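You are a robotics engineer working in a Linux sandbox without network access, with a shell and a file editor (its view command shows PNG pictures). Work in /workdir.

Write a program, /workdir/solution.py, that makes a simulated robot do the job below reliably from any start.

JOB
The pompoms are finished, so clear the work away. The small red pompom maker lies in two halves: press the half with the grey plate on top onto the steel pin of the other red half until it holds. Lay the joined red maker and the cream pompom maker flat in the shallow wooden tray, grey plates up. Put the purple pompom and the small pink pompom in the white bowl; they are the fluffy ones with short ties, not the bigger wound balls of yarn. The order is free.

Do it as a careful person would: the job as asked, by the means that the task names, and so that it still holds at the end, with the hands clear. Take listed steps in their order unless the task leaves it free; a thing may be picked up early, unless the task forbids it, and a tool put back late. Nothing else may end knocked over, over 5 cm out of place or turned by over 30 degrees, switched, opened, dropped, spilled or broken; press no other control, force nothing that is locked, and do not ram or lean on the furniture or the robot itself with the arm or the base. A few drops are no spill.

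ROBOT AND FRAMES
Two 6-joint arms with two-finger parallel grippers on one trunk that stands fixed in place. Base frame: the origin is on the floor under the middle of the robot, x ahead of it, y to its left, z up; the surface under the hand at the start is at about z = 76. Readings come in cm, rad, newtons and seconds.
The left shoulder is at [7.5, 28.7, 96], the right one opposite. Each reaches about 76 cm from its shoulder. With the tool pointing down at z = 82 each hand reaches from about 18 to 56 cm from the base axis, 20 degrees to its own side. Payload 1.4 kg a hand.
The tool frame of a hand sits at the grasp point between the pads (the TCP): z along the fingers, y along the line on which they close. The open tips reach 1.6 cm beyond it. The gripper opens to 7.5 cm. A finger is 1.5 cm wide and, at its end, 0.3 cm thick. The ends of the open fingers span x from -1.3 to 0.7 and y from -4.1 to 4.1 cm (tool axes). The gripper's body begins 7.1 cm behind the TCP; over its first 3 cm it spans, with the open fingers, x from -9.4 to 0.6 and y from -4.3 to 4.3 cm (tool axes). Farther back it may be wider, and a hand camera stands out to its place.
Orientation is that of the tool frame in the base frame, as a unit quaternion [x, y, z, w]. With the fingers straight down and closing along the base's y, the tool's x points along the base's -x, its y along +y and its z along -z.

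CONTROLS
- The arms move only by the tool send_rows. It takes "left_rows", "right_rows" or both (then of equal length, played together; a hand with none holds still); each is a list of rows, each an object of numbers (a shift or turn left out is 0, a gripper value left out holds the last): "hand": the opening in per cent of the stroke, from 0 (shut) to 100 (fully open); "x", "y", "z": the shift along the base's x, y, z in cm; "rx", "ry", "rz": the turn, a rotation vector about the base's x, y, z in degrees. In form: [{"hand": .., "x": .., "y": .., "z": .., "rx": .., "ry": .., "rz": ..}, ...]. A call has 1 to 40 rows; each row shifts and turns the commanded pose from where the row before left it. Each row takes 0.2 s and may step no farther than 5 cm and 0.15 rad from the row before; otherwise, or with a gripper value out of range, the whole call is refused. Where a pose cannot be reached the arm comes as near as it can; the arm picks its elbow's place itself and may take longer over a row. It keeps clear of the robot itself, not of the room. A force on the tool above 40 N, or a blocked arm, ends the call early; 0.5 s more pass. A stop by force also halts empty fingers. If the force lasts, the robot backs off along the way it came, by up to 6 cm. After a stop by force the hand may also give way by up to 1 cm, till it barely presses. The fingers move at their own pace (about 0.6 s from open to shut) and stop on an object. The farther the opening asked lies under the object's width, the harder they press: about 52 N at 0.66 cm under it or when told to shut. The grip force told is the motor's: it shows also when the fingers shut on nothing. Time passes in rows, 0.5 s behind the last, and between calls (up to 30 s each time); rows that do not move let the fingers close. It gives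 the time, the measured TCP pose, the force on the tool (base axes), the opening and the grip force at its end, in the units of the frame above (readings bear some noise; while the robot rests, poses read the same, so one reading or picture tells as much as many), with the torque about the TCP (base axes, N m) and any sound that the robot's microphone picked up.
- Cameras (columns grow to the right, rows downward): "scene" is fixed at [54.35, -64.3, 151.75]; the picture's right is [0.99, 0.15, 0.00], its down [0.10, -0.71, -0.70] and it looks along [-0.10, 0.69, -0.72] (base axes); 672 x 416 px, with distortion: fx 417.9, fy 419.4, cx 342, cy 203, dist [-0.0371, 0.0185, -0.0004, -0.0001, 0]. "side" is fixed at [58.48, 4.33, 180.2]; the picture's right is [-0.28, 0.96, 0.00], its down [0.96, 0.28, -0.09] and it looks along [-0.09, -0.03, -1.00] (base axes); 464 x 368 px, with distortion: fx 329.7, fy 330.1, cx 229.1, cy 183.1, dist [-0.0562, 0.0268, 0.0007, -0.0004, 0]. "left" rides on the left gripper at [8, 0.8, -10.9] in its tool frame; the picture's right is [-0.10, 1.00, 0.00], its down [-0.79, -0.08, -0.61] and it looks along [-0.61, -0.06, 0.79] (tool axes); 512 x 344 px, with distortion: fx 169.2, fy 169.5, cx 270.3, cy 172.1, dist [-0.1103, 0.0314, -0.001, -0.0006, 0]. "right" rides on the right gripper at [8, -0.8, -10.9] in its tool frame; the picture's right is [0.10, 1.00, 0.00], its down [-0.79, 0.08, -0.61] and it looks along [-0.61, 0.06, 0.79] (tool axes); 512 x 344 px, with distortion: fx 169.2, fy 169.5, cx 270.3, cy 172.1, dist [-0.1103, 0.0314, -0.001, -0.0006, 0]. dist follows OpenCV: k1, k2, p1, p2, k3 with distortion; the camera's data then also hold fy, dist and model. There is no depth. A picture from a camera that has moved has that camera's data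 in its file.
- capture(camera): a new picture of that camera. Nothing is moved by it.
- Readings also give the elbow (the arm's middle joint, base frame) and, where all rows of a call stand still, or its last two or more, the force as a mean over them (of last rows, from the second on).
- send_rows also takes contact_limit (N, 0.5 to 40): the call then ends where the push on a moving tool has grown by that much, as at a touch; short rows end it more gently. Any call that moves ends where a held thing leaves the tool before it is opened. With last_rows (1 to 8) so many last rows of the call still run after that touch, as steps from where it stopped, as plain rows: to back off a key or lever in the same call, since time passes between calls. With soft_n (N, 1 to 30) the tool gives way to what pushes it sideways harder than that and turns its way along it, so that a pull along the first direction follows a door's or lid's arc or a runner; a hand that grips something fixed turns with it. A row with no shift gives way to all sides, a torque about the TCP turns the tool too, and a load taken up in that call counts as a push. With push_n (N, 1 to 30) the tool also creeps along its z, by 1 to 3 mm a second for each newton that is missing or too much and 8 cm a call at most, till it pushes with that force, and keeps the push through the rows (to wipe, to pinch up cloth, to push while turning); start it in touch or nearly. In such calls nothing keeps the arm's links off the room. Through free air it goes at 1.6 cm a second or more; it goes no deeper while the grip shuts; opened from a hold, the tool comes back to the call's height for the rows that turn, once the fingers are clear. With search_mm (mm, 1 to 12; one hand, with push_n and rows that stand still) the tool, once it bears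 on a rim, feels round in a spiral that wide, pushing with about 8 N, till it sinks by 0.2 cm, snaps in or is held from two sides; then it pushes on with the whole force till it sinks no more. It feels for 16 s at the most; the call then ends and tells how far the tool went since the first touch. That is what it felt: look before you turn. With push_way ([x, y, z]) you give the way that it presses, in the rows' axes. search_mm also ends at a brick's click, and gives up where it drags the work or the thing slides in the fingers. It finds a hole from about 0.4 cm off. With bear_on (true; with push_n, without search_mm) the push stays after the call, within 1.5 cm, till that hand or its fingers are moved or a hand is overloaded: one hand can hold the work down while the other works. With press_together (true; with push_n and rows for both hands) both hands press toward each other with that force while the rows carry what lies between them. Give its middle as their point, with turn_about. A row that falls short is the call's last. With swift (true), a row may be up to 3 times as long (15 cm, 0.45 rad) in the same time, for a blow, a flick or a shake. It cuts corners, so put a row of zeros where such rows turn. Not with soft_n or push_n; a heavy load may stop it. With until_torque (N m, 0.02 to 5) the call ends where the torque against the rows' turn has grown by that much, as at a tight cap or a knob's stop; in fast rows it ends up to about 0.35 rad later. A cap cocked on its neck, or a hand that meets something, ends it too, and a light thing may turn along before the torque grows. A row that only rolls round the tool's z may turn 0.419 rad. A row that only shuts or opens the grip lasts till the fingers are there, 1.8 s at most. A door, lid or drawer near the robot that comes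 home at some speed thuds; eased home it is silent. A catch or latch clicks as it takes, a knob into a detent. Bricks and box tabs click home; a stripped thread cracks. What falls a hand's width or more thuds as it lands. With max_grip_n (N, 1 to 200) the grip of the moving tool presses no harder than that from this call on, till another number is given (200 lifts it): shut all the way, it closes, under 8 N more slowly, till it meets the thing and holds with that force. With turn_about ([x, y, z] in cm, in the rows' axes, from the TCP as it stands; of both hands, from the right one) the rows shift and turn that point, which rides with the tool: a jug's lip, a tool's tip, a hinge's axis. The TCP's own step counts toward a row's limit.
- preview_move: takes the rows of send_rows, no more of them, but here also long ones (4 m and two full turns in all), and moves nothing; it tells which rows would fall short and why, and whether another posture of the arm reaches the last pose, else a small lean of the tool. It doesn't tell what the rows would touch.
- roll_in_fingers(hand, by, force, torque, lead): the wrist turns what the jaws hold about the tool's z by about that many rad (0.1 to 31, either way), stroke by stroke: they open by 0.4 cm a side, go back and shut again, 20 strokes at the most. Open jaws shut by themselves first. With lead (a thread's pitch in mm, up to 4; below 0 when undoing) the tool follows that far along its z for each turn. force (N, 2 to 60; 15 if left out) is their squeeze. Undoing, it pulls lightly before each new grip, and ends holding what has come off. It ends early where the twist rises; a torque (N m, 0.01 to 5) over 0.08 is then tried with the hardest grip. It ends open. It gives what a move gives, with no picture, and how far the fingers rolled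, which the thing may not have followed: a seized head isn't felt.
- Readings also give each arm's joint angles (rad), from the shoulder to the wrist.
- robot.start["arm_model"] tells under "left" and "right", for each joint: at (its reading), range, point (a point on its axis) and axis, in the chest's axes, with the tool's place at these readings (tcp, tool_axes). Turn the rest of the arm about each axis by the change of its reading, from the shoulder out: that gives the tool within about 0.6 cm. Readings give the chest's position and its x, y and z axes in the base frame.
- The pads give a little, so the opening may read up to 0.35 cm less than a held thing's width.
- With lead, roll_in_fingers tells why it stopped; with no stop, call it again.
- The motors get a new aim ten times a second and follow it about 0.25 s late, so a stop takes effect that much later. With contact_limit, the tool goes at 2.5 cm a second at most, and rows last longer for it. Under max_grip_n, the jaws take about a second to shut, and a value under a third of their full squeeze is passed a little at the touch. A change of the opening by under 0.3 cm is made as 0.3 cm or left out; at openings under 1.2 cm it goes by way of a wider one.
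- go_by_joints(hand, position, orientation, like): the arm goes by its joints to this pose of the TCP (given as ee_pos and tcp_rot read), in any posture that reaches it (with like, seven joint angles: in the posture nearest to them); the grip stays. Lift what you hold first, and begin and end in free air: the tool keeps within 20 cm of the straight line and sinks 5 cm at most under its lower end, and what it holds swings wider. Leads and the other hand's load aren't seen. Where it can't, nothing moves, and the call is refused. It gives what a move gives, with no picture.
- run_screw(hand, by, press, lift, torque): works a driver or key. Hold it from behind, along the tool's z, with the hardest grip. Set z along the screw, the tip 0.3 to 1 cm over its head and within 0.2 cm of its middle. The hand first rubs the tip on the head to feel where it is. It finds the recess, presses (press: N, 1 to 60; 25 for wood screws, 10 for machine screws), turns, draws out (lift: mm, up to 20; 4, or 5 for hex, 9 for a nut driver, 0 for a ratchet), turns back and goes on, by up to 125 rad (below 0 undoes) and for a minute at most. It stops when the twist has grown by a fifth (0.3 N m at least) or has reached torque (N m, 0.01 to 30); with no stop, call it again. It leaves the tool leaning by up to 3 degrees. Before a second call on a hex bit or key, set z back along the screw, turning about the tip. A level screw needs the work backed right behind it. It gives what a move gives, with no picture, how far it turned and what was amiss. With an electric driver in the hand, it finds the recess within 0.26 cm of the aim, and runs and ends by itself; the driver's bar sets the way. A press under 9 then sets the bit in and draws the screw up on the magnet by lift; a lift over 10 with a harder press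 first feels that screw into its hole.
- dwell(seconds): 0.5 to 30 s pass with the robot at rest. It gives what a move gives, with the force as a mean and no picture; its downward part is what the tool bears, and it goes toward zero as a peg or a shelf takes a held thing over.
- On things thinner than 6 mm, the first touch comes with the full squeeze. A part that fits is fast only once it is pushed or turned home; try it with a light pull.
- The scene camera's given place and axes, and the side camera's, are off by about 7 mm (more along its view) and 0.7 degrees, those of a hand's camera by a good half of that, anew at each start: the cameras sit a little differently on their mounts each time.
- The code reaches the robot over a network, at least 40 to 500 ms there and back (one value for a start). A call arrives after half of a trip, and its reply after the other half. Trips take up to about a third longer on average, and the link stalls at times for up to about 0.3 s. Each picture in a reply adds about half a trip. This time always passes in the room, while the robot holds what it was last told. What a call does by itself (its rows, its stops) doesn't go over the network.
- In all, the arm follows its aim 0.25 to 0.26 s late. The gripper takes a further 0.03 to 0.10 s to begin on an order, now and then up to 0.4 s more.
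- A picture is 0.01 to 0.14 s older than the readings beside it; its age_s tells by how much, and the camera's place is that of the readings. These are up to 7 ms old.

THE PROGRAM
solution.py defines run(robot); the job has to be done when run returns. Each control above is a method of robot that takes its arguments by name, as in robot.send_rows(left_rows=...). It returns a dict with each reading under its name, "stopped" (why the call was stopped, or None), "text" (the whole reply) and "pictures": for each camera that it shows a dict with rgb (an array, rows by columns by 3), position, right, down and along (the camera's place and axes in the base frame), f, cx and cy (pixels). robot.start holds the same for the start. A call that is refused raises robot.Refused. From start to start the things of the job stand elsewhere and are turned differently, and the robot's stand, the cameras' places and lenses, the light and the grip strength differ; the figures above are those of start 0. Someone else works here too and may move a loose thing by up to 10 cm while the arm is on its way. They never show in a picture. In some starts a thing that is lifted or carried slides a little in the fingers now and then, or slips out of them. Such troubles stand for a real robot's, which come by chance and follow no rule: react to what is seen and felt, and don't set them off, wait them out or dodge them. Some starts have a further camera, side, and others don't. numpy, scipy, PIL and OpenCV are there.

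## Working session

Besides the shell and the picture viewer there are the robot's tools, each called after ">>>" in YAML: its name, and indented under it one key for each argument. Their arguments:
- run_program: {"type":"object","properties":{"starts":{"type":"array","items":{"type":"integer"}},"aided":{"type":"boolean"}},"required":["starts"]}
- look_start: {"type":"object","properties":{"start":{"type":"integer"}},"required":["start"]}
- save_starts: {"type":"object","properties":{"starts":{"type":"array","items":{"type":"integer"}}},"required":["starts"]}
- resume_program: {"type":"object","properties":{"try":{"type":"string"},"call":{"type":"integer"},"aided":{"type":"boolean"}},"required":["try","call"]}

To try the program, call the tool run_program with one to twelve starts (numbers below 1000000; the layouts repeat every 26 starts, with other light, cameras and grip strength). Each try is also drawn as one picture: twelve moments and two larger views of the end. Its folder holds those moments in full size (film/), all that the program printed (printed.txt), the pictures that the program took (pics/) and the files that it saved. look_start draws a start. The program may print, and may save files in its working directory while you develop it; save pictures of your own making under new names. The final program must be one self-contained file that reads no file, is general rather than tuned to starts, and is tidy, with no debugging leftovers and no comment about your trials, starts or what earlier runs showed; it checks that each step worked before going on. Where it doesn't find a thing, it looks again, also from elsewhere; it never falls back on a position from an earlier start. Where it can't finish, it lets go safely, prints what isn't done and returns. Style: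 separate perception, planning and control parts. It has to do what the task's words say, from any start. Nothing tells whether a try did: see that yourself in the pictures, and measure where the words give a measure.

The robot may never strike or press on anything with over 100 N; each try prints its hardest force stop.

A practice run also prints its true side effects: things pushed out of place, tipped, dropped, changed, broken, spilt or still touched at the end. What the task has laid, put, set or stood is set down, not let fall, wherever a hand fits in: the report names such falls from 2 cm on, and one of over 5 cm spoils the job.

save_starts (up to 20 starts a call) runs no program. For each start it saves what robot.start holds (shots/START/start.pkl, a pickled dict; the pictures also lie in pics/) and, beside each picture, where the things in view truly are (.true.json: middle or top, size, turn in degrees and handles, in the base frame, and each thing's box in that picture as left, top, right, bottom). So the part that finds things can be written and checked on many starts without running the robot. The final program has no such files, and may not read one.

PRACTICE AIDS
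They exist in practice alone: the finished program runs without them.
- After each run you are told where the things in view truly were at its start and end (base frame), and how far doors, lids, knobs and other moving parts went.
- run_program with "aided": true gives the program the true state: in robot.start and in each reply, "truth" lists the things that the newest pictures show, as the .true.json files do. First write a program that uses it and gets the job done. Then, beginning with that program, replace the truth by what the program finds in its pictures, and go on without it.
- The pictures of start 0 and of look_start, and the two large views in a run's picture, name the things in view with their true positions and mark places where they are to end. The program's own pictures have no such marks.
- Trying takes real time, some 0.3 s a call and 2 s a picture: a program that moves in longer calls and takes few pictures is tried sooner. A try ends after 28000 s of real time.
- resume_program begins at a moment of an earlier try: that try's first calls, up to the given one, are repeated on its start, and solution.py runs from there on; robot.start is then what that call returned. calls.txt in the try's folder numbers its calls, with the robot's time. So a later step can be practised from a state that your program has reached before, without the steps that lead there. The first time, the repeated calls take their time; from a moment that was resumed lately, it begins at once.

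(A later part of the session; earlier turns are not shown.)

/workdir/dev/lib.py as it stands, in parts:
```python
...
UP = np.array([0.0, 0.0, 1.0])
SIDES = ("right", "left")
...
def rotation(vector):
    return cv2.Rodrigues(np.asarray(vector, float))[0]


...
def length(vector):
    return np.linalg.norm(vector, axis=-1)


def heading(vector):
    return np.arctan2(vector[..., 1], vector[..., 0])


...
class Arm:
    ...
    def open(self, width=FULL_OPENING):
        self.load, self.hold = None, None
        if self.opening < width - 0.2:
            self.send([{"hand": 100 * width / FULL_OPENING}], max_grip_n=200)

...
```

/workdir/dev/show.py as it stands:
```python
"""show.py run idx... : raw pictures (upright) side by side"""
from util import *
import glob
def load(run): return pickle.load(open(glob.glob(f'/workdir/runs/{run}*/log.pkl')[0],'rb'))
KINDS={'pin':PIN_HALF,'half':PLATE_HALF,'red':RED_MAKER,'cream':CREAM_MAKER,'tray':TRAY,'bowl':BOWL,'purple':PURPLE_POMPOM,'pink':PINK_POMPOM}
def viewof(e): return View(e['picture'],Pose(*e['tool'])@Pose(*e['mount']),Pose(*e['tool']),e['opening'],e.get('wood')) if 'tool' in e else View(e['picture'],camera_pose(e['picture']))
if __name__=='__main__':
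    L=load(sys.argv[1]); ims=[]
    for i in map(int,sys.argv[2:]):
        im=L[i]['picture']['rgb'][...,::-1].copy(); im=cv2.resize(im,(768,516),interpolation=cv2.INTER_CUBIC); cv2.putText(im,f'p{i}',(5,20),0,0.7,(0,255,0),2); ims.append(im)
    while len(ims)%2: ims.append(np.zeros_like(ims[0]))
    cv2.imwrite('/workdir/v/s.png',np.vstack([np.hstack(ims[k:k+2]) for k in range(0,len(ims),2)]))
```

```bash
cd /workdir && cat dev/t15.py dev/t19.py dev/t24.py dev/util.py; ls runs; cat runs/013_start10/trace.txt | cut -c1-220
```

```text
"""refit kind in pictures: t15.py run kind idx..."""
from show import *
L=load(sys.argv[1]); kind=KINDS[sys.argv[2]]; ims=[]
for i in map(int,sys.argv[3:]):
    e=L[i]; v=viewof(e); W={k:Pose(*p) for k,p in e['world'].items()}; ex=W[sys.argv[2]]; ex=Pose.flat(*ex.pos[:2],max(ex.pos[2],75.7),ex.yaw)
    hid=cover(v,KINDS[e['load']],v.tool@Pose(*e['hold']).inverse()) if e['load'] else []
    r=refind(v,kind,ex,hid); s=find_near(v,kind,ex,hid) or r; t=e['truth'].get(sys.argv[2])
    print(i,'refind',round(r.score,2),r.pose.pos,'near',round(s.score,2),round(s.seen_share,2),s.pose.pos,np.degrees(rotation_vector(s.turn)),'true',t and t.get('centre',t.get('top')),'cam',v.camera.pos)
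    raw=s.pose.turned(s.turn.T,v.tool.pos); o=trace(v,kind.shape,raw,hid); off,cl=find_edges(v,o,2,0.6)
    im=cv2.resize(v.rgb[...,::-1].copy(),None,fx=1.5,fy=1.5,interpolation=cv2.INTER_CUBIC)
    for a,c in zip(o.pixels,cl*np.exp(-0.5*(off/1.8)**2)): cv2.circle(im,tuple(np.round(a*1.5+0.25).astype(int)),1,(0,255,0) if c>0.5 else (0,0,255),-1)
    cv2.putText(im,f'p{i} {s.score:.2f}',(5,20),0,0.7,(0,255,0),2); ims.append(im)
while len(ims)%2: ims.append(np.zeros_like(ims[0]))
cv2.imwrite('/workdir/v/s.png',np.vstack([np.hstack(ims[k:k+2]) for k in range(0,len(ims),2)]))
from show import *
L=load(sys.argv[1]); k=sys.argv[2]
for i in map(int,sys.argv[3:]):
    e=L[i]; v=viewof(e); kind=KINDS[k]; exp=Pose(*e['world'][k])
    start=align_roughly(v,kind,exp,1.5,[0.0])
    wide=np.clip(0.55*v.scale(start.pos),2.5,8.0)
    m=fit_outline(v,kind.shape,start,resting_prior(v,start),(wide,0.75*wide+0.5,0.4*wide+1.2,2.0,2.0),(),0.3)
    col,pts=kind.swatches[0]
    ch=v.sample(v.project(m.pose(pts))); b=ch[:,0]
    print(i,'exp',exp.pos.round(1),'start',start.pos.round(1),'fit',m.pose.pos.round(1),'score %.2f seen %.2f tilt %.2f'%(m.score,m.seen_share,m.pose.tilt),'colourfit %.2f'%colour_fit(v,kind,m.pose),'share %.2f'%share_at(v,v.project(m.pose(pts)),col),'br %.2f'%b.mean(),(ch[:,1:3]/(b[:,None]+0.15)).mean(0).round(2),'wood',v.wood.round())
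"""tilt statistics: total skew per look on flat things"""
from show import *
import glob,re
ALL={}
for run in sorted(glob.glob('/workdir/runs/01[23]*')):
    L=pickle.load(open(run+'/log.pkl','rb')); rows=[]
    for line in open(run+'/trace.txt'):
        m=re.match(r'\s+#\d+ p(\d+) see (half|pin|red|cream|tray|bowl) (\d\.\d+) s\S+ \[(.*?)\] d \[.*?\] tilt \[(.*?)\]',line)
        if not m: continue
        i=int(m[1]); e=L[i]
        if rows and rows[-1]['i']==i: continue
        tool=Pose(*e['tool']); cam=camera_pose(e['picture']); t=np.radians([float(x) for x in m[5].split()]+[0])
        # raw tool rotation from the picture's nominal camera
        rows.append(dict(i=i,side=e['camera'],kind=m[2],cam=cam.rot,tool=tool,turn=t,z=float(m[4].split()[2]),load=e['load']))
    # nominal mount: from first look (skew = I)
    for side in SIDES:
        R=[r for r in rows if r['side']==side]
        if not R: continue
        M=R[0]['tool'].rot.T@R[0]['cam']
        for r in R:
            raw=r['cam']@M.T; r['raw']=raw; r['skew']=rotation_vector(rotation(r['turn'])@r['tool'].rot@raw.T)
    ALL[run.split('/')[-1]]=rows
pickle.dump(ALL,open('/workdir/v/tilts.pkl','wb'))
for name in sys.argv[1:]:
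    print(name)
    for r in ALL[name][:34]:
        base=np.array([7.5,28.7*(1 if r['side']=='left' else -1),0]); b=heading(r['tool'].pos-base); az=heading(r['raw'][:,1])-np.pi/2
        print(' ',r['i'],r['side'][0],r['kind'],r['load'] or '-','d%.0f'%length((r['tool'].pos-base)[:2]),'b%.0f az%.0f lean%.0f'%(np.degrees(b),np.degrees(wrap(az-b)),np.degrees(np.arccos(-r['raw'][2,2]))),'armframe',np.degrees(rotation(-b*UP)@r['skew'])[:2].round(1),'z %.1f'%(r['z']-76))
import sys,pickle; sys.path.insert(0,'/workdir/dev'); sys.path.insert(0,'/workdir')
from lib import *; from mont import mont
cv2.setNumThreads(1); np.set_printoptions(precision=2,suppress=True,linewidth=170)
def toolof(r,side): return Pose(Rotation.from_quat(r[side+'_tcp_rot']).as_matrix(),np.array(r[side+'_ee_pos']))
def overlay(v,items,n=480,pad=12,gamma=0.75):
    uv=np.vstack([trace(v,pieces,pose).pixels for pieces,pose,_ in items]); c=(uv.min(0)+uv.max(0))/2; Z=n/(np.ptp(uv,axis=0).max()+pad)
    A=np.array([[Z,0,n/2-Z*c[0]],[0,Z,n/2-Z*c[1]]]); im=cv2.warpAffine(v.rgb[...,::-1].copy(),A,(n,n),flags=cv2.INTER_CUBIC)
    im=(255*(im/255.)**gamma).astype(np.uint8)
    for k,(pieces,pose,hid) in enumerate(items):
        o=trace(v,pieces,pose,hid)
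        for a in o.pixels: cv2.circle(im,tuple(np.round(A@np.r_[a,1]).astype(int)),1,[(0,255,0),(255,255,0),(0,255,255)][k%3],-1)
    return im
003_start1
004_start1
005_start1
006_start1
006_start3
007_start3
008_start3
009_start3
010_start3
011_start0
011_start1
011_start2
011_start4
012_start2
012_start5
012_start6
012_start7
012_start8
012_start9
013_start10
013_start11
013_start12
013_start13
013_start14
013_start15
013_start16
013_start9
#4 p1 SURVEY tray:[31.6 20.6]e2.6 bowl:[ 66.2 -24. ]e1.7 half:[ 39.3 -17.2]e1.7 pin:[ 51.5 -10.7]e1.7 cream:[55.4  0.8] purple:[64.2 -5.4]e1.7 pink:[51.7 14.7]e1.6 {'scene': [0.0, 0.0], 'side': [0.0, 0.0]}
ERRAND half ('half', 'direct')
   #6 p2 see half 0.82 s1.0 [ 40.75 -17.51  75.38] d [ 1.4 -0.3 -0.6] tilt [ 4.2 -5. ] err [-0.2 -0.5]
   #6 grasp right lean 10 az 89
   #12 p3 see half 0.83 s1.0 [ 40.9  -17.89  75.68] d [ 0.2 -0.4  0.3] tilt [ 1.7 -0.6] err [-0.1 -0.9]
   #15 p4 see half 0.83 s1.0 [ 40.91 -17.79  75.74] d [0.  0.1 0.1] tilt [-0.  -0.4] err [-0.1 -0.8]
   #22 shut w 4.51 F 39.7
   #24 p5 hold half [0.   0.02 1.92] d [-0.03 -0.29  0.1 ] turn [ 0.7 -0.4 -0. ]
   #26 p6 see pin 0.85 s0.9 [ 53.18 -10.73  75.66] d [ 0.7  1.8 -1. ] tilt [ 3.9 -3.3] err [ 0.1 -0.2]
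   #28 p7 see pin 0.85 s0.8 [ 53.59 -10.76  75.94] d [ 0.4 -0.   0.3] tilt [ 1.4 -3.3] err [ 0.5 -0.3]
   #28 SETBACK there is no good way to put the red half with the grey plate down
   #31 place [39. -9. 76.] cost 0.7 lean 10
   #45 lowered, borne True off [ 0.05 -0.    0.97] lag 1.6
#54 p12 SURVEY tray:[33.  20.3]e1.6 bowl:[ 67.7 -24.3]e0.6 half:[39.  -8.4] pin:[ 52.9 -11. ]e0.5 cream:[56.8  0.5] purple:[65.6 -5.6]e0.5 pink:[53.2 14.5]e0.5 {'scene': [0.0, 0.0], 'side': [1.4, -0.3]}
ERRAND half ('half', 'direct')
   #56 p13 see half 0.85 s1.0 [39.66 -8.79 75.31] d [ 0.7 -0.4 -0.7] tilt [ 3.  -6.3] err [ 0.5 -0.9]
   #56 p13 nb  tray [35.26 20.41 75.22] d [ 2.2  0.3 -0.8] 
   #56 grasp right lean 20 az 32
   #61 p14 see half 0.86 s1.0 [39.51 -9.01 75.4 ] d [-0.2 -0.2  0.1] tilt [ 0.4 -0.6] err [ 0.3 -1.1]
   #72 shut w 4.51 F 39.1
   #74 p15 hold half [0.32 0.   1.81] d [ 0.07 -0.13 -0.09] turn [ 1.3 -1.  -0.5]
   #76 p16 see pin 0.89 s0.9 [ 53.41 -11.21  75.48] d [ 0.5 -0.2 -0.5] tilt [-0.  -3.6] err [ 0.3 -0.7]
   #76 place [ 53.41 -11.21  77.18] cost 3.9 lean 19
   #86 p17 beneath 0.79 rel [ 0.14 -0.13  2.97] tilt 0.2 toolz 80.34 true [ 0.2 -0.2  3.1]
   #89 p18 beneath 0.79 rel [0.07 0.04 2.92] tilt 0.1 toolz 80.30 true [0.2 0.  3.1]
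   #102 lowered, borne True off [0.09 0.05 1.39] lag 1.7
   #102 threaded True [0.09 0.06 1.59]
   #114 TEXT ['heard: snap']
   #115 pressed snap=True z 78.84
   #121 p19 hold half [0.19 0.03 1.97] d [-0.13  0.03  0.15] turn [-0.4  3.7 -0. ]
   #121 p19 hangs True side 0.99 table 0.02 true [0.1 0.  1.6]
ONWARD direct
   #123 p20 hold red [0.66 0.06 3.69] d [-0.2   0.05  0.16] turn [-0.9 -1.3  2.3]
   #123 p20 see tray 0.79 s0.7 [34.9  19.73 75.16] d [-0.4 -0.7 -0.1] tilt [ 3.2 -3.6] err [ 0.8 -1.8]
   #123 place [30.24 15.94 75.56] cost 0.6 lean 22
   #139 lowered, borne True off [0.13 0.23 1.49] lag 1.7
   #147 p22 see tray 0.91 s0.8 [34.27 21.36 75.7 ] d [-0.6  1.6  0.5] tilt [ 0.8 -1.5] err [ 0.2 -0.1]
   #147 p22 nb  red [29.94 17.69 76.  ] d [-0.4  1.5  0.5] err [ 0.2 -0. ]
   #147 p22 see red 0.85 s1.0 [29.94 17.69 76.  ] d [-0. -0.  0.] tilt [ 0.1 -0.4] err [ 0.2 -0. ]
   #147 CHECK ['red'] True
#150 p24 SURVEY tray:[33.3 20.2]e1.5 bowl:[ 68.  -24.4]e0.7 cream:[57.1  0.4] purple:[65.9 -5.8]e0.6 pink:[53.4 14.4]e0.6 {'scene': [0.0, 0.0], 'side': [1.7, -0.4]}
ERRAND cream ('cream', 'direct')
   #152 p25 see cream 0.73 s1.0 [57.32  0.65 75.81] d [ 0.2  0.2 -0.2] tilt [-0.6 -1.5] err [ 0.3 -0.4]
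   #152 grasp left lean 35 az -62
   #157 p26 see cream 0.68 s1.0 [57.38  1.   75.88] d [0.1 0.4 0.1] tilt [0.5 0.1] err [ 0.4 -0. ]
   #161 p27 see cream 0.73 s1.0 [57.34  1.   75.94] d [-0.  -0.   0.1] tilt [-0.6  0.3] err [ 0.3 -0. ]
   #180 shut w 6.56 F 40.6
   #183 p28 hold cream [0.38 0.03 1.95] d [-0.01 -0.05  0.15] turn [-0.2 -0.7 -0.5]
   #185 p29 see tray 0.89 s0.6 [34.44 21.47 75.62] d [ 1.   1.2 -0.4] tilt [ 0.5 -0.9] err [ 0.3 -0. ]
   #185 place [39.11 25.24 76.02] cost 1.3 lean 34
   #204 lowered, borne True off [ 0.71 -0.23  1.38] lag 1.8
   #209 p31 see tray 0.88 s0.9 [34.22 21.33 75.7 ] d [-0.2 -0.1  0.1] tilt [ 0.7 -1.4] err [ 0.1 -0.2]
   #209 p31 see cream 0.69 s1.0 [39.91 24.91 76.02] d [-0.  0. -0.] tilt [-0.1  0.2] err [ 0.3 -0.3]
   #209 CHECK ['cream'] True
#212 p33 SURVEY tray:[33.5 20.3]e1.3 bowl:[ 68.2 -24.3]e0.6 purple:[66.1 -5.7]e0.5 pink:[53.6 14.5]e0.6 {'scene': [0.0, 0.0], 'side': [1.9, -0.3]}
ERRAND purple ('purple', 'direct')
   #214 p34 see purple 0.95 s1.0 [64.39 -6.02 75.18] d [-1.7 -0.4 -0.8] tilt [-2.5  4.2] err [-1.5 -0.8]
   #216 p35 see purple 0.74 s1.0 [65.56 -5.48 74.97] d [ 1.2  0.5 -0.2] tilt [ 0.7 -1.6] err [-0.3 -0.3]
   #216 grasp right lean 46 az 15
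   #220 p36 see purple 0.48 s1.0 [65.32 -5.63 74.74] d [-0.2 -0.2 -0.2] tilt [ 0.1 -0.3] err [-0.6 -0.4]
   #242 shut w 1.73 F 5.1
   #247 p38 see bowl NONE
   #247 SETBACK the white bowl is not where it was seen
   #250 place [ 42. -15.  76.] cost 1.0 lean 0
#269 p42 SURVEY tray:[33.4 20.3]e1.4 bowl:[ 68.  -24.3]e0.6 purple:[ 42.5 -15.1]e0.5 pink:[53.5 14.5]e0.6 {'scene': [0.0, 0.0], 'side': [1.8, -0.3]}
ERRAND purple ('purple', 'direct')
   #271 p43 see purple 0.94 s1.0 [ 41.29 -15.38  76.54] d [-1.2 -0.3  0.5] tilt [0.7 1.5] err [-1.  -0.8]
   #271 grasp right lean 0 az 0
   #274 p44 see purple 0.94 s1.0 [ 41.6  -15.49  76.34] d [ 0.3 -0.1 -0.2] tilt [-0.2  0.4] err [-0.7 -0.9]
   #277 p45 see purple 0.94 s1.0 [ 41.5  -15.51  76.37] d [-0.1 -0.   0. ] tilt [-0.2  2. ] err [-0.8 -0.9]
   #298 shut w 1.92 F 5.4
   #302 p47 see bowl NONE
   #302 SETBACK the white bowl is not where it was seen
   #305 place [36. -6. 76.] cost 0.5 lean 0
#326 p51 SURVEY tray:[33.3 20.3]e1.4 bowl:[ 67.9 -24.3]e0.6 purple:[35.8 -5.1]e0.4 pink:[53.4 14.5]e0.5 {'scene': [0.0, 0.0], 'side': [1.7, -0.3]}
ERRAND purple ('purple', 'direct')
   #328 p52 see purple 0.96 s1.0 [35.32 -6.35 76.5 ] d [-0.5 -1.3  0.5] tilt [-0.9 -0.6] err [-0.6 -1.6]
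   #328 p52 nb  tray [35.18 20.29 75.71] d [ 2.   0.1 -0.3] err [ 1.1 -1.2]
   #328 grasp right lean 0 az 0
   #331 p53 see purple 0.95 s1.0 [35.42 -6.36 76.4 ] d [ 0.1 -0.  -0.1] tilt [-0.6  0.3] err [-0.5 -1.7]
   #355 shut w 2.0 F 4.6
   #359 p55 see bowl NONE
   #359 SETBACK the white bowl is not where it was seen
   #362 place [ 42. -15.  76.] cost 0.5 lean 0
#382 p59 SURVEY tray:[33.3 20.3]e1.4 bowl:[ 67.9 -24.3]e0.6 purple:[ 42.1 -15. ]e0.5 pink:[53.4 14.4]e0.6 {'scene': [0.0, 0.0], 'side': [1.7, -0.3]}
ERRAND purple ('purple', 'direct')
   #384 p60 see purple 0.94 s1.0 [ 41.37 -15.13  76.09] d [-0.7 -0.1  0.1] tilt [-0.1  0.2] err [-0.8 -0.5]
   #384 grasp right lean 0 az -75
   #387 p61 see purple 0.97 s1.0 [ 41.59 -15.    76.06] d [ 0.2  0.1 -0. ] tilt [ 0.3 -0.4] err [-0.6 -0.4]
   #408 shut w 2.0 F 5.2
   #412 p63 see bowl NONE
   #412 SETBACK the white bowl is not where it was seen
   #415 place [36. -6. 76.] cost 0.5 lean 0
#434 p67 SURVEY tray:[33.2 20.2]e1.5 bowl:[ 67.8 -24.3]e0.6 purple:[36.4 -5.6]e0.6 pink:[53.3 14.4]e0.6 {'scene': [0.0, 0.0], 'side': [1.6, -0.3]}
ERRAND purple ('purple', 'direct')
   #436 p68 see purple 0.92 s1.0 [36.48 -7.3  76.41] d [ 0.1 -1.7  0.4] tilt [0.8 0.1] err [-0.1 -2.3]
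   #436 grasp right lean 0 az -225
   #439 p69 see purple 0.92 s1.0 [36.81 -7.34 76.13] d [ 0.3 -0.  -0.3] tilt [ 0.7 -0.4] err [ 0.2 -2.3]
   #441 p70 see purple 0.93 s1.0 [36.83 -7.49 76.2 ] d [ 0.  -0.1  0.1] tilt [-1.2  0.1] err [ 0.2 -2.5]
   #463 shut w 2.05 F 5.0
   #467 p72 see bowl NONE
   #467 SETBACK the white bowl is not where it was seen
   #470 place [ 42. -12.  76.] cost 0.4 lean 0
#489 p76 SURVEY tray:[33.3 20.2]e1.5 bowl:[ 67.9 -24.4]e0.7 purple:[ 42.7 -11.5]e0.5 pink:[53.4 14.4]e0.6 {'scene': [0.0, 0.0], 'side': [1.7, -0.4]}
ERRAND purple ('purple', 'direct')
   #491 p77 see purple 0.92 s1.0 [ 41.62 -11.97  76.67] d [-1.1 -0.5  0.7] tilt [-0.   0.1] err [-1. -1.]
   #491 grasp right lean 0 az 0
   #494 p78 see purple 0.95 s1.0 [ 41.85 -11.94  76.5 ] d [ 0.2  0.  -0.2] tilt [-0.1 -0.8] err [-0.7 -0.9]
   #515 shut w 1.92 F 5.4
   #519 p80 see bowl NONE
   #519 SETBACK the white bowl is not where it was seen
   #522 place [36. -6. 76.] cost 0.4 lean 0
#543 p84 SURVEY tray:[33.2 20.1]e1.6 bowl:[ 67.8 -24.4]e0.7 purple:[36.8 -5.1]e0.5 pink:[53.3 14.3]e0.7 {'scene': [0.0, 0.0], 'side': [1.6, -0.4]}
ERRAND purple ('purple', 'direct')
   #545 p85 see purple 0.96 s1.0 [36.19 -5.66 76.21] d [-0.6 -0.6  0.2] tilt [1.  0.7] err [-0.6 -1.1]
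   #545 grasp right lean 0 az -60
   #548 p86 see purple 0.98 s1.0 [36.61 -5.69 76.1 ] d [ 0.4 -0.  -0.1] tilt [ 0.5 -1.3] err [-0.2 -1.1]
   #552 p87 see purple 0.97 s1.0 [36.66 -5.79 76.12] d [ 0.1 -0.1  0. ] tilt [ 0.2 -0.5] err [-0.1 -1.2]
   #572 lowered, borne False off [0.33 0.47 0.01] lag 1.1
   #573 shut w 2.0 F 4.7
   #577 p89 see bowl NONE
   #577 SETBACK the white bowl is not where it was seen
   #580 place [ 42. -18.  76.] cost 0.6 lean 0
#598 p93 SURVEY tray:[33.1 20.1]e1.7 bowl:[ 67.7 -24.5]e0.8 purple:[ 42. -18.]e0.7 pink:[53.2 14.3]e0.7 {'scene': [0.0, 0.0], 'side': [1.4, -0.5]}
ERRAND purple ('purple', 'direct')
   #600 p94 see purple 0.94 s1.0 [ 41.62 -17.71  76.38] d [-0.4  0.3  0.4] tilt [ 0.1 -1. ] err [-0.8 -0.3]
   #600 grasp right lean 0 az -45
   #603 p95 see purple 0.97 s1.0 [ 41.55 -17.73  76.38] d [-0.1 -0.   0. ] tilt [-0.6 -0.3] err [-0.8 -0.3]
   #626 shut w 1.97 F 5.4
   #630 p97 see bowl NONE
   #630 SETBACK the white bowl is not where it was seen
   #633 place [39. -9. 76.] cost 0.4 lean 0
   #645 lowered, borne False off [ 0.34  0.17 -0.08] lag 1.4
#654 p101 SURVEY tray:[33.1 20.1]e1.7 bowl:MISSING purple:[39.8 -8. ]e0.7 pink:[53.2 14.3]e0.7 {'scene': [0.0, 0.0], 'side': [1.4, -0.4]}
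   #656 p102 discover bowl False
   #658 p103 discover bowl False
   #660 p104 discover bowl False
   #663 p105 discover bowl False
   #665 p106 discover bowl False
   #667 p107 discover bowl False
   #669 p108 discover bowl [ 79.67 -16.6   76.  ]
ERRAND purple ('purple', 'relay')
   #672 p109 see purple 0.93 s1.0 [39.76 -9.69 76.34] d [-0.1 -1.6  0.3] tilt [-0.1  0.7] err [-0.4 -2.3]
   #672 grasp right lean 0 az -225
   #675 p110 see purple 0.95 s1.0 [40.41 -9.63 76.27] d [ 0.7  0.1 -0.1] tilt [ 0.1 -0.9] err [ 0.2 -2.2]
   #678 p111 see purple 0.96 s1.0 [40.41 -9.6  76.21] d [-0.   0.  -0.1] tilt [ 0.2 -1. ] err [ 0.2 -2.2]
   #700 shut w 1.92 F 5.2
   #704 place [ 42. -18.  76.] cost 0.4 lean 0
#720 p115 SURVEY tray:[33.  20.1]e1.8 bowl:MISSING purple:[ 41.9 -17.8]e0.7 pink:[53.1 14.2]e0.8 {'scene': [0.0, 0.0], 'side': [1.4, -0.5]}
   #722 p116 discover bowl False
   #724 p117 discover bowl False
   #726 p118 discover bowl False
   #729 p119 discover bowl [ 63.36 -21.01  76.  ]
ERRAND pink ('pink', 'direct')
   #732 p120 see pink 0.90 s1.0 [52.22 13.08 75.35] d [-0.9 -1.2 -0.6] tilt [0.1 0.4] err [-1.1 -1.9]
   #732 grasp right lean 41 az 45
   #737 p121 see pink 0.52 s1.0 [53.19 13.27 74.82] d [ 1.   0.2 -0.5] tilt [ 0.4 -1.4] err [-0.1 -1.7]
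   #740 p122 see pink 0.61 s1.0 [53.42 13.5  74.85] d [0.2 0.2 0. ] tilt [ 1.1 -0.9] err [ 0.1 -1.5]
   #741 p123 see pink 0.58 s1.0 [53.31 13.41 74.88] d [-0.1 -0.1  0. ] tilt [ 0.9 -0.7] err [ 0.  -1.6]
   #747 lowered, borne True off [0.06 0.11 3.29] lag 1.6
   #749 shut w 0.0 F 38.9
   #749 SETBACK the fingers have missed the pink pompom
#757 p125 SURVEY tray:[33. 20.]e1.8 bowl:MISSING purple:[ 41.9 -17.9]e0.7 pink:[53.3 14.4]e0.9 {'scene': [0.0, 0.0], 'side': [1.4, -0.5]}
   #759 p126 discover bowl False
   #761 p127 discover bowl False
   #763 p128 discover bowl False
   #766 p129 discover bowl [ 63.18 -20.83  76.  ]
ERRAND pink ('pink', 'direct')
   #769 p130 see pink 0.93 s1.0 [52.44 13.6  75.43] d [-0.9 -0.8 -0.6] tilt [-0.1  0.3] err [-1.1 -1.7]
   #771 p131 see pink 0.93 s1.0 [52.58 13.14 75.39] d [ 0.1 -0.5 -0. ] tilt [-0.4  0.5] err [-0.9 -2.2]
   #773 p132 see pink 0.94 s1.0 [52.6  13.05 75.44] d [ 0.  -0.1  0. ] tilt [-0.6 -0. ] err [-0.9 -2.2]
   #773 grasp right lean 41 az 30
   #777 p133 see pink 0.64 s1.0 [53.31 13.67 74.91] d [ 0.7  0.6 -0.5] tilt [ 1.  -0.8] err [-0.2 -1.6]
   #779 p134 see pink 0.57 s1.0 [53.43 13.76 74.86] d [ 0.1  0.1 -0. ] tilt [0.9 0.4] err [-0.1 -1.5]
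   #797 shut w 0.89 F 8.5
   #802 p136 see bowl NONE
   #802 SETBACK the white bowl is not where it was seen
   #805 place [36. -3. 76.] cost 1.1 lean 0
   #814 lowered, borne False off [0.34 0.31 0.02] lag 1.2
#823 p140 SURVEY tray:[33. 20.]e1.9 bowl:MISSING purple:[ 41.9 -17.9]e0.8 pink:[35.7 -2.6]e1.0 {'scene': [0.0, 0.0], 'side': [1.3, -0.6]}
   #825 p141 discover bowl False
   #827 p142 discover bowl False
   #829 p143 discover bowl False
   #832 p144 discover bowl [ 63.12 -20.68  76.  ]
ERRAND pink ('pink', 'direct')
   #835 p145 see pink 0.83 s1.0 [35.19 -3.21 76.55] d [-0.5 -0.6  0.5] tilt [-0.4 -0. ] err [-0.8 -1.5]
   #835 grasp right lean 0 az -30
   #839 p146 see pink 0.96 s1.0 [35.3  -3.07 76.35] d [ 0.1  0.1 -0.2] tilt [0.1 0.2] err [-0.7 -1.4]
   #856 shut w 0.89 F 8.6
   #860 p148 see bowl NONE
   #860 SETBACK the white bowl is not where it was seen
   #863 place [36. -9. 76.] cost 1.2 lean 0
   #872 lowered, borne False off [0.24 0.34 0.02] lag 1.1
#881 p152 SURVEY tray:[32.9 20. ]e2.0 bowl:MISSING purple:[ 41.8 -18. ]e0.9 pink:[36.5 -8.4]e0.9 {'scene': [0.0, 0.0], 'side': [1.3, -0.6]}
   #883 p153 discover bowl False
   #885 p154 discover bowl False
   #887 p155 discover bowl False
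   #890 p156 discover bowl [ 63.62 -21.16  76.  ]
ERRAND pink ('pink', 'direct')
   #893 p157 see pink 0.96 s1.0 [36.06 -9.84 76.94] d [-0.4 -1.4  0.9] tilt [0.3 0.1] err [-0.7 -2.2]
   #893 grasp right lean 0 az 60
   #896 p158 see pink 0.96 s1.0 [ 36.36 -10.01  76.7 ] d [ 0.3 -0.2 -0.2] tilt [0.3 0.3] err [-0.4 -2.4]
   #898 p159 see pink 0.96 s1.0 [ 36.45 -10.01  76.65] d [ 0.1  0.  -0. ] tilt [-0.3  0.2] err [-0.4 -2.4]
   #915 shut w 0.76 F 10.4
   #919 p161 see bowl NONE
   #919 SETBACK the white bowl is not where it was seen
   #922 place [33.  0. 76.] cost 0.5 lean 0
   #932 lowered, borne False off [0.28 0.36 0.05] lag 1.2
#941 p165 SURVEY tray:[32.7 19.9]e2.1 bowl:MISSING purple:[ 41.6 -18. ]e1.0 pink:[33.8  1.1]e1.1 {'scene': [0.0, 0.0], 'side': [1.1, -0.6]}
   #943 p166 discover bowl False
   #945 p167 discover bowl False
   #947 p168 discover bowl False
   #950 p169 discover bowl [ 63.51 -21.18  76.  ]
ERRAND pink ('pink', 'direct')
   #953 p170 see pink 0.78 s1.0 [33.39 -0.01 76.91] d [-0.4 -1.1  0.9] tilt [0.4 0.3] err [-0.9 -2. ]
   #953 p170 nb  tray [35.17 19.98 75.54] d [ 2.5  0.1 -0.5] err [ 1.1 -1.5]
   #953 grasp right lean 0 az 0
   #956 p171 see pink 0.95 s1.0 [33.56 -0.09 76.8 ] d [ 0.2 -0.1 -0.1] tilt [0.  0.4] err [-0.7 -2.1]
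   #974 shut w 0.81 F 8.2
   #978 p173 see bowl NONE
   #978 SETBACK the white bowl is not where it was seen
   #981 place [39. -9. 76.] cost 0.5 lean 0
#1000 p177 SURVEY tray:[32.7 19.9]e2.1 bowl:MISSING purple:[ 41.6 -18. ]e1.0 pink:[39.8 -8.7]e1.2 {'scene': [0.0, 0.0], 'side': [1.0, -0.7]}
   #1002 p178 discover bowl False
   #1004 p179 discover bowl False
   #1006 p180 discover bowl False
   #1009 p181 discover bowl False
   #1011 p182 discover bowl False
   #1013 p183 discover bowl False
   #1015 p184 discover bowl [ 79.79 -16.64  76.  ]
ERRAND pink ('pink', 'relay')
   #1018 p185 see pink 0.77 s1.0 [39.5  -8.61 76.57] d [-0.3  0.1  0.6] tilt [-0.   0.3] err [-0.9 -0.9]
   #1018 grasp right lean 0 az -60
   #1021 p186 see pink 0.96 s1.0 [39.79 -8.45 76.3 ] d [ 0.3  0.2 -0.3] tilt [ 0.3 -0.5] err [-0.6 -0.8]
   #1023 p187 see pink 0.96 s1.0 [39.81 -8.47 76.3 ] d [ 0. -0. -0.] tilt [-0.2 -0.1] err [-0.6 -0.8]
   #1040 shut w 0.92 F 8.3
   #1044 place [33. -3. 76.] cost 0.4 lean 0
#1061 p191 SURVEY tray:[32.6 19.9]e2.2 bowl:MISSING purple:[ 41.5 -18. ]e1.1 pink:[32.6 -2.5]e1.1 {'scene': [0.0, 0.0], 'side': [1.0, -0.7]}
   #1063 p192 discover bowl False
   #1065 p193 discover bowl False
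   #1067 p194 discover bowl False
   #1070 p195 discover bowl False
   #1072 p196 discover bowl [ 78.78 -22.56  76.  ]
ERRAND pink ('pink', 'relay')
   #1075 p197 see pink 0.97 s1.0 [33.58 -4.32 76.45] d [ 0.9 -1.8  0.4] tilt [0.2 0.3] err [ 0.3 -2.7]
   #1075 p197 nb  tray [35.26 19.62 75.53] d [ 2.6 -0.2 -0.5] err [ 1.2 -1.9]
   #1075 grasp right lean 0 az -225
   #1079 p198 see pink 0.97 s1.0 [34.04 -4.23 76.24] d [ 0.5  0.1 -0.2] tilt [-0.1 -0. ] err [ 0.7 -2.6]
   #1082 p199 see pink 0.97 s1.0 [33.94 -4.13 76.18] d [-0.1  0.1 -0.1] tilt [0.3 0.1] err [ 0.6 -2.5]
   #1101 shut w 0.92 F 7.7
   #1105 place [39.  3. 76.] cost 0.8 lean 0
   #1109 lowered, borne False off [0.26 0.27 0.04] lag 0.9
#1123 p203 SURVEY tray:[32.7 19.8]e2.3 bowl:MISSING purple:[ 41.6 -18.2]e1.1 pink:[37.3  4.3]e1.2 {'scene': [0.0, 0.0], 'side': [1.0, -0.8]}
   #1125 p204 discover bowl False
   #1127 p205 discover bowl False
   #1129 p206 discover bowl False
   #1132 p207 discover bowl False
   #1134 p208 discover bowl False
   #1136 p209 discover bowl False
   #1138 p210 discover bowl [ 79.75 -16.87  76.  ]
ERRAND pink ('pink', 'relay')
   #1142 p211 see pink 0.82 s1.0 [38.12  2.64 76.54] d [ 0.8 -1.6  0.5] tilt [0.3 0.4] err [ 0.2 -2.7]
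   #1142 p211 nb  tray [34.93 19.75 75.27] d [ 2.2 -0.  -0.7] err [ 0.8 -1.8]
   #1142 grasp right lean 0 az -210
   #1146 p212 see pink 0.95 s1.0 [38.74  2.76 76.18] d [ 0.6  0.1 -0.4] tilt [-0.6 -1.8] err [ 0.8 -2.5]
   #1149 p213 see pink 0.94 s1.0 [38.64  2.8  76.28] d [-0.1  0.   0.1] tilt [-0.5 -0.2] err [ 0.7 -2.5]
   #1168 shut w 0.89 F 8.3
   #1172 place [33. -3. 76.] cost 0.4 lean 0
#1187 p217 SURVEY tray:[32.8 19.8]e2.2 bowl:MISSING purple:[ 41.7 -18.2]e1.1 pink:[32.6 -2.5]e1.2 {'scene': [0.0, 0.0], 'side': [1.2, -0.8]}
   #1189 p218 discover bowl False
   #1191 p219 discover bowl False
   #1193 p220 discover bowl False
   #1196 p221 discover bowl False
   #1198 p222 discover bowl False
   #1200 p223 discover bowl False
   #1202 p224 discover bowl [ 79.65 -16.72  76.  ]
ERRAND pink ('pink', 'relay')
   #1205 p225 see pink 0.96 s1.0 [33.38 -4.26 76.58] d [ 0.8 -1.8  0.6] tilt [0.1 0. ] err [ 0.2 -2.9]
   #1205 p225 nb  tray [35.26 19.56 75.57] d [ 2.4 -0.2 -0.4] err [ 1.2 -1.9]
   #1205 grasp right lean 0 az -225
   #1209 p226 see pink 0.97 s1.0 [33.75 -4.09 76.28] d [ 0.4  0.2 -0.3] tilt [0.1 0.3] err [ 0.6 -2.7]
   #1212 p227 see pink 0.96 s1.0 [33.74 -4.05 76.22] d [-0.   0.  -0.1] tilt [-0.3  0.7] err [ 0.5 -2.6]
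   #1229 lowered, borne False off [ 0.43  0.33 -0.05] lag 1.1
   #1230 shut w 1.11 F 4.9
   #1234 place [42. -9. 76.] cost 0.7 lean 0
#1250 p231 SURVEY tray:[33.  19.7]e2.1 bowl:MISSING purple:[ 41.9 -18.2]e1.0 pink:[42.2 -9.2]e1.1 {'scene': [0.0, 0.0], 'side': [1.3, -0.8]}
   #1252 p232 see tray 0.91 s0.9 [34.17 21.35 75.75] d [ 1.2  1.6 -0.2] tilt [ 0.9 -1.7] err [ 0.1 -0.1]
   #1252 p232 see red 0.85 s1.0 [29.79 17.66 76.11] d [-0.1 -0.   0. ] tilt [ 0.1 -0.1] err [-0. -0.]
   #1252 p232 see cream 0.74 s0.9 [39.89 24.96 75.94] d [ 0.   0.  -0.1] tilt [-0.2  0.1] err [ 0.3 -0.2]
   #1252 CHECK ['red', 'cream'] True
```

```bash
cd /workdir/dev && python3 t15.py 013_start10 bowl 38 47 63 136
```

```text
38 refind 0.45 [ 68.91 -23.76  74.7 ] near 0.45 0.66 [ 68.91 -23.76  74.7 ] [-1.25 -4.54  0.  ] true [67.9, -23.7, 76.8] cam [ 55.53 -24.97  90.75]
47 refind 0.36 [ 68.88 -23.75  74.59] near 0.36 0.62 [ 68.88 -23.75  74.59] [-1.18 -4.67  0.  ] true [67.9, -23.7, 76.8] cam [ 55.45 -24.95  91.1 ]
63 refind 0.44 [ 68.93 -23.75  74.68] near 0.44 0.68 [ 68.93 -23.75  74.68] [-1.26 -4.58  0.  ] true [67.9, -23.7, 76.8] cam [ 55.67 -25.29  90.35]
136 refind 0.06 [ 63.49 -19.89  76.71] near 0.06 0.9 [ 63.49 -19.89  76.71] [11.93 -5.49  0.  ] true [67.9, -23.7, 76.8] cam [ 51.28 -21.65  92.54]
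```

View /workdir/v/s.png

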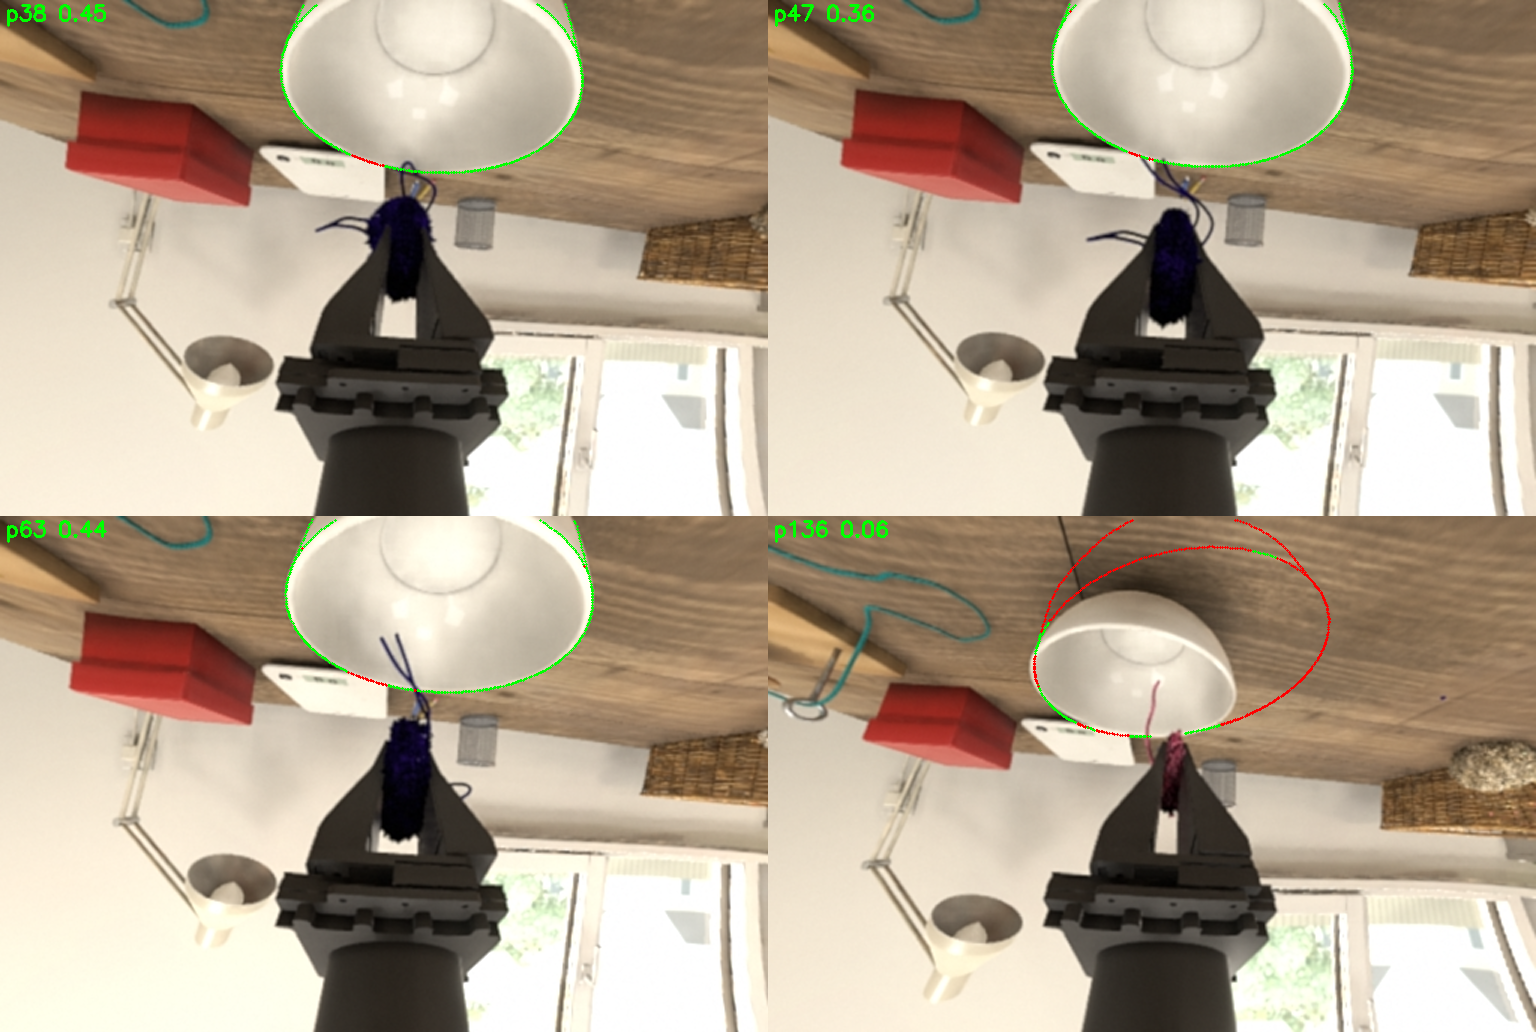

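```bash
cd /workdir/dev && cat > t25.py <<'EOF'
from util import *
ALL=pickle.load(open('/workdir/v/tilts.pkl','rb'))
res={}
zs=[]
for name,rows in ALL.items():
    for side in SIDES:
        H=[]; last=None
        for r in [r for r in rows if r['side']==side]:
            base=np.array([7.5,28.7*(1 if side=='left' else -1),0]); b=heading(r['tool'].pos-base); d=length((r['tool'].pos-base)[:2])
            t=np.degrees(rotation(-b*UP)@r['skew'])[:2]; lean=np.degrees(np.arccos(-r['raw'][2,2]))
            zs.append((name,side,d,lean,t[1],r['z']-76))
            if H and length(r['tool'].pos-last)>8:
                A=np.array([h[0] for h in H]); D=np.array([h[1] for h in H])
                ema=A[0].copy()
                for a in A[1:]: ema=0.6*ema+0.4*a
                w=np.exp(-np.abs(D-d)/6)
                for k,p in dict(zero=0*t,last=A[-1],mean=A.mean(0),median=np.median(A,0),ema=ema,near=w@A/w.sum()).items(): res.setdefault(k,[]).append(t-p)
            H.append((t,d)); last=r['tool'].pos
for k,v in res.items(): v=np.array(v); print(k,len(v),'rms',np.sqrt((v**2).mean(0)),'max',np.abs(v).max(0))
for name in ALL:
    for side in SIDES:
        Z=np.array([z[2:] for z in zs if z[0]==name and z[1]==side])
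        if len(Z)>2:
            n=Z[Z[:,0]<42]; f=Z[Z[:,0]>=42]
            print(name,side[0],'near',n[:,2:].mean(0) if len(n) else None,'far',f[:,2:].mean(0) if len(f) else None,'zrange',Z[:,3].min().round(1),Z[:,3].max().round(1))
EOF
python3 t25.py
```

```text
zero 100 rms [1.64 2.62] max [4.75 6.88]
last 100 rms [1.85 1.66] max [6.17 5.62]
mean 100 rms [1.72 1.34] max [4.85 5.04]
median 100 rms [1.71 1.4 ] max [4.85 5.04]
ema 100 rms [1.55 1.34] max [4.67 4.93]
near 100 rms [1.64 1.41] max [4.9  5.06]
012_start2 r near [-1.3  -0.08] far [-2.23 -0.39] zrange -0.7 0.2
012_start2 l near [ 2.56 -0.03] far None zrange -0.0 -0.0
012_start5 r near [0.82 0.31] far [2.43 0.45] zrange -0.0 0.8
012_start5 l near [ 1.42 -0.23] far [0.97 0.56] zrange -0.3 0.6
012_start6 r near [-0.28  0.23] far [ 0.45 -0.01] zrange -0.2 0.6
012_start6 l near [-0.94 -0.27] far None zrange -0.3 -0.2
012_start7 r near [-3.76 -0.32] far [-2.9 -0.5] zrange -0.8 -0.0
012_start7 l near [ 5.6  -0.25] far None zrange -0.4 0.0
012_start8 r near [-0.86 -0.23] far [-1.74 -0.49] zrange -0.7 0.1
012_start8 l near [-0.21 -0.33] far None zrange -0.5 0.0
012_start9 r near [-2.49 -0.29] far [-3.23 -0.67] zrange -1.0 0.5
012_start9 l near [-1.51 -0.33] far [-1.72  0.02] zrange -0.5 0.1
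013_start10 r near [-6.96 -0.5 ] far [-3.94 -0.44] zrange -0.8 -0.1
013_start10 l near [-1.09 -0.31] far [-1.34 -0.12] zrange -0.4 -0.1
013_start11 r near [3.08 0.14] far [4.18 0.7 ] zrange 0.0 1.0
013_start11 l near [-2.33 -0.42] far [-3.33 -0.55] zrange -0.6 -0.1
013_start12 r near [1.96 0.09] far [2.8  0.59] zrange -0.0 1.0
013_start12 l near [ 2.28 -0.22] far None zrange -0.3 -0.1
013_start13 r near [ 3.62 -0.29] far [5.08 0.64] zrange -0.5 0.9
013_start13 l near [ 0.41 -0.21] far [-0.68  0.34] zrange -0.3 0.4
013_start14 r near [-0.56 -0.09] far [0.65 0.05] zrange -0.1 0.4
013_start14 l near [-3.89 -0.39] far [-4.42 -0.67] zrange -0.7 -0.2
013_start15 r near [1.86 0.04] far [2.08 0.25] zrange 0.0 0.4
013_start15 l near [ 0.76 -0.21] far [-1.51  0.08] zrange -0.3 0.1
013_start16 r near [1.75 0.16] far [3.05 0.29] zrange 0.0 0.4
013_start16 l near [ 0.04 -0.23] far [-0.17  0.23] zrange -0.3 0.3
013_start9 r near [-2.7   0.03] far [-3.69 -0.72] zrange -1.0 0.5
013_start9 l near [-1.79 -0.32] far [-1.88  0.02] zrange -0.5 0.1
```

```bash
cd /workdir/dev && grep -n "purple\|SETBACK\|TEXT" ../runs/013_start13/trace.txt | cut -c1-200 | head -50; python3 t15.py 013_start13 purple 31 34 37 40
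```

```text
1:#4 p1 SURVEY tray:[37.5 13.1]e0.5 bowl:[ 58.8 -19.5]e0.5 half:[ 45.8 -17.6]e0.6 pin:[37.3 -4.2]e0.7 cream:[61.8  0.5] purple:[70.7 -5.6]e0.5 pink:[58.1 14.6]e0.5 {'scene': [0.0, 0.0], 'side': [0.0, 
15:   #68 TEXT ['heard: snap']
19:   #75 TEXT ['right hand out of reach, approached as far as the arm can: row 13 (row 13: joint 4 at its end (1 is at the shoulder); short by 0.3 cm and 0.052 rad)']
21:   #76 SETBACK the right arm has fallen short
25:#104 p14 SURVEY tray:[36.9 13.8]e0.9 bowl:[ 58.2 -18.8]e0.8 red:[ 39.6 -12.9]e0.8 cream:[61.2  1.2] purple:[70.1 -4.9]e0.9 pink:[57.5 15.3]e0.8 {'scene': [0.0, 0.0], 'side': [-0.6, 0.7]}
39:#162 p22 SURVEY tray:[37.  14.6]e1.4 bowl:[ 58.3 -17.9]e1.3 cream:[61.3  2. ] purple:[70.2 -4.1]e1.4 pink:[57.6 16.1]e1.3 {'scene': [0.0, 0.0], 'side': [-0.5, 1.6]}
42:   #164 p23 nb  purple [71.18 -6.25 76.44] d [ 0.9 -2.1  0.4] err [ 0.3 -1. ]
53:#221 p30 SURVEY tray:[37.3 13.1]e0.7 bowl:[ 58.6 -19.5]e0.6 purple:[70.4 -5.6]e0.6 pink:[57.9 14.6]e0.6 {'scene': [0.0, 0.0], 'side': [-0.3, 0.0]}
54:ERRAND purple ('purple', 'direct')
55:   #223 p31 see purple NONE
56:   #223 SETBACK the purple pompom is not where it was seen
57:#228 p33 SURVEY tray:[37.3 13.1]e0.7 bowl:[ 58.6 -19.5]e0.6 purple:[70.4 -5.6]e0.6 pink:[57.9 14.6]e0.6 {'scene': [0.0, 0.0], 'side': [-0.3, 0.0]}
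58:ERRAND purple ('purple', 'direct')
59:   #230 p34 see purple 0.30 s1.0 [72.2  -3.99 76.56] d [1.8 1.6 0.6] tilt [-0.9  0.3] err [1.3 1.2]
61:   #234 TEXT ['stopped in row 1 (right hand): the force on the tool passed its limit at 40 N (the readings are from after the stop); the commanded pose is now the measured one']
62:   #234 SETBACK the right arm was stopped: stopped in row 1 (right hand): the force on the tool passed its limit at 40 N (the readings are from after the stop); the commanded pose is now the measur
63:#240 p36 SURVEY tray:[37.4 13.8]e0.5 bowl:[ 58.7 -18.7]e0.4 purple:[70.5 -4.9]e0.5 pink:[58.  15.3]e0.4 {'scene': [0.0, 0.0], 'side': [-0.1, 0.7]}
64:ERRAND purple ('purple', 'direct')
65:   #242 p37 see purple NONE
66:   #242 SETBACK the purple pompom is not where it was seen
67:#247 p39 SURVEY tray:[37.4 13.8]e0.5 bowl:[ 58.7 -18.8]e0.4 purple:[70.5 -4.9]e0.5 pink:[58.  15.3]e0.4 {'scene': [0.0, 0.0], 'side': [-0.1, 0.7]}
68:ERRAND purple ('purple', 'direct')
69:   #249 p40 see purple NONE
70:   #249 SETBACK the purple pompom is not where it was seen
71:#254 p42 SURVEY tray:[38.8 14.1]e1.2 bowl:[ 58.7 -18.7]e0.4 purple:[70.5 -4.9]e0.5 pink:[58.  15.3]e0.4 {'scene': [0.0, 0.0], 'side': [-0.1, 0.7]}
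72:ERRAND purple ('purple', 'direct')
73:   #256 p43 see purple 0.79 s1.0 [71.51 -3.85 77.66] d [1.  1.  1.7] tilt [-2.1  1.3] err [0.6 1.4]
75:   #259 p44 see purple 0.94 s1.0 [71.14 -3.44 77.92] d [-0.4  0.4  0.3] tilt [-1.7  2.3] err [0.2 1.8]
76:   #262 p45 see purple 0.95 s1.0 [71.18 -3.32 77.91] d [ 0.   0.1 -0. ] tilt [-0.7  1.5] err [0.3 1.9]
82:   #315 p48 nb  purple [ 59.79 -18.16  78.27] d [-2.1  0.2  0.8] err [-0.3  0.5]
83:   #315 p48 inbowl purple [0.9 0.2 1.5] err [-0.1  0.6]
84:   #315 CHECK ['purple'] True
112:   #420 p66 inbowl purple [2.  1.2 1.5] err [0.4 0.8]
114:   #420 CHECK ['purple', 'pink'] True
31 refind 0.0 [72.19 -6.23 76.7 ] near 0.0 1.0 [72.19 -6.23 76.7 ] [-0.05  1.04  0.  ] true [70.9, -5.2, 78.6] cam [56.8  -9.93 87.96]
34 refind 0.3 [72.2  -3.99 76.56] near 0.3 1.0 [72.2  -3.99 76.56] [-0.9   0.26  0.  ] true [70.9, -5.2, 78.6] cam [55.44 -6.47 87.25]
37 refind 0.0 [67.18 -5.99 76.31] near 0.0 0.34 [67.18 -5.99 76.31] [0.03 0.07 0.  ] true [70.9, -5.2, 78.6] cam [56.33 -5.69 89.28]
40 refind 0.0 [68.05 -5.19 76.27] near 0.0 0.4 [68.05 -5.19 76.27] [0.15 0.21 0.  ] true [70.9, -5.2, 78.6] cam [56.46 -5.51 89.36]
```

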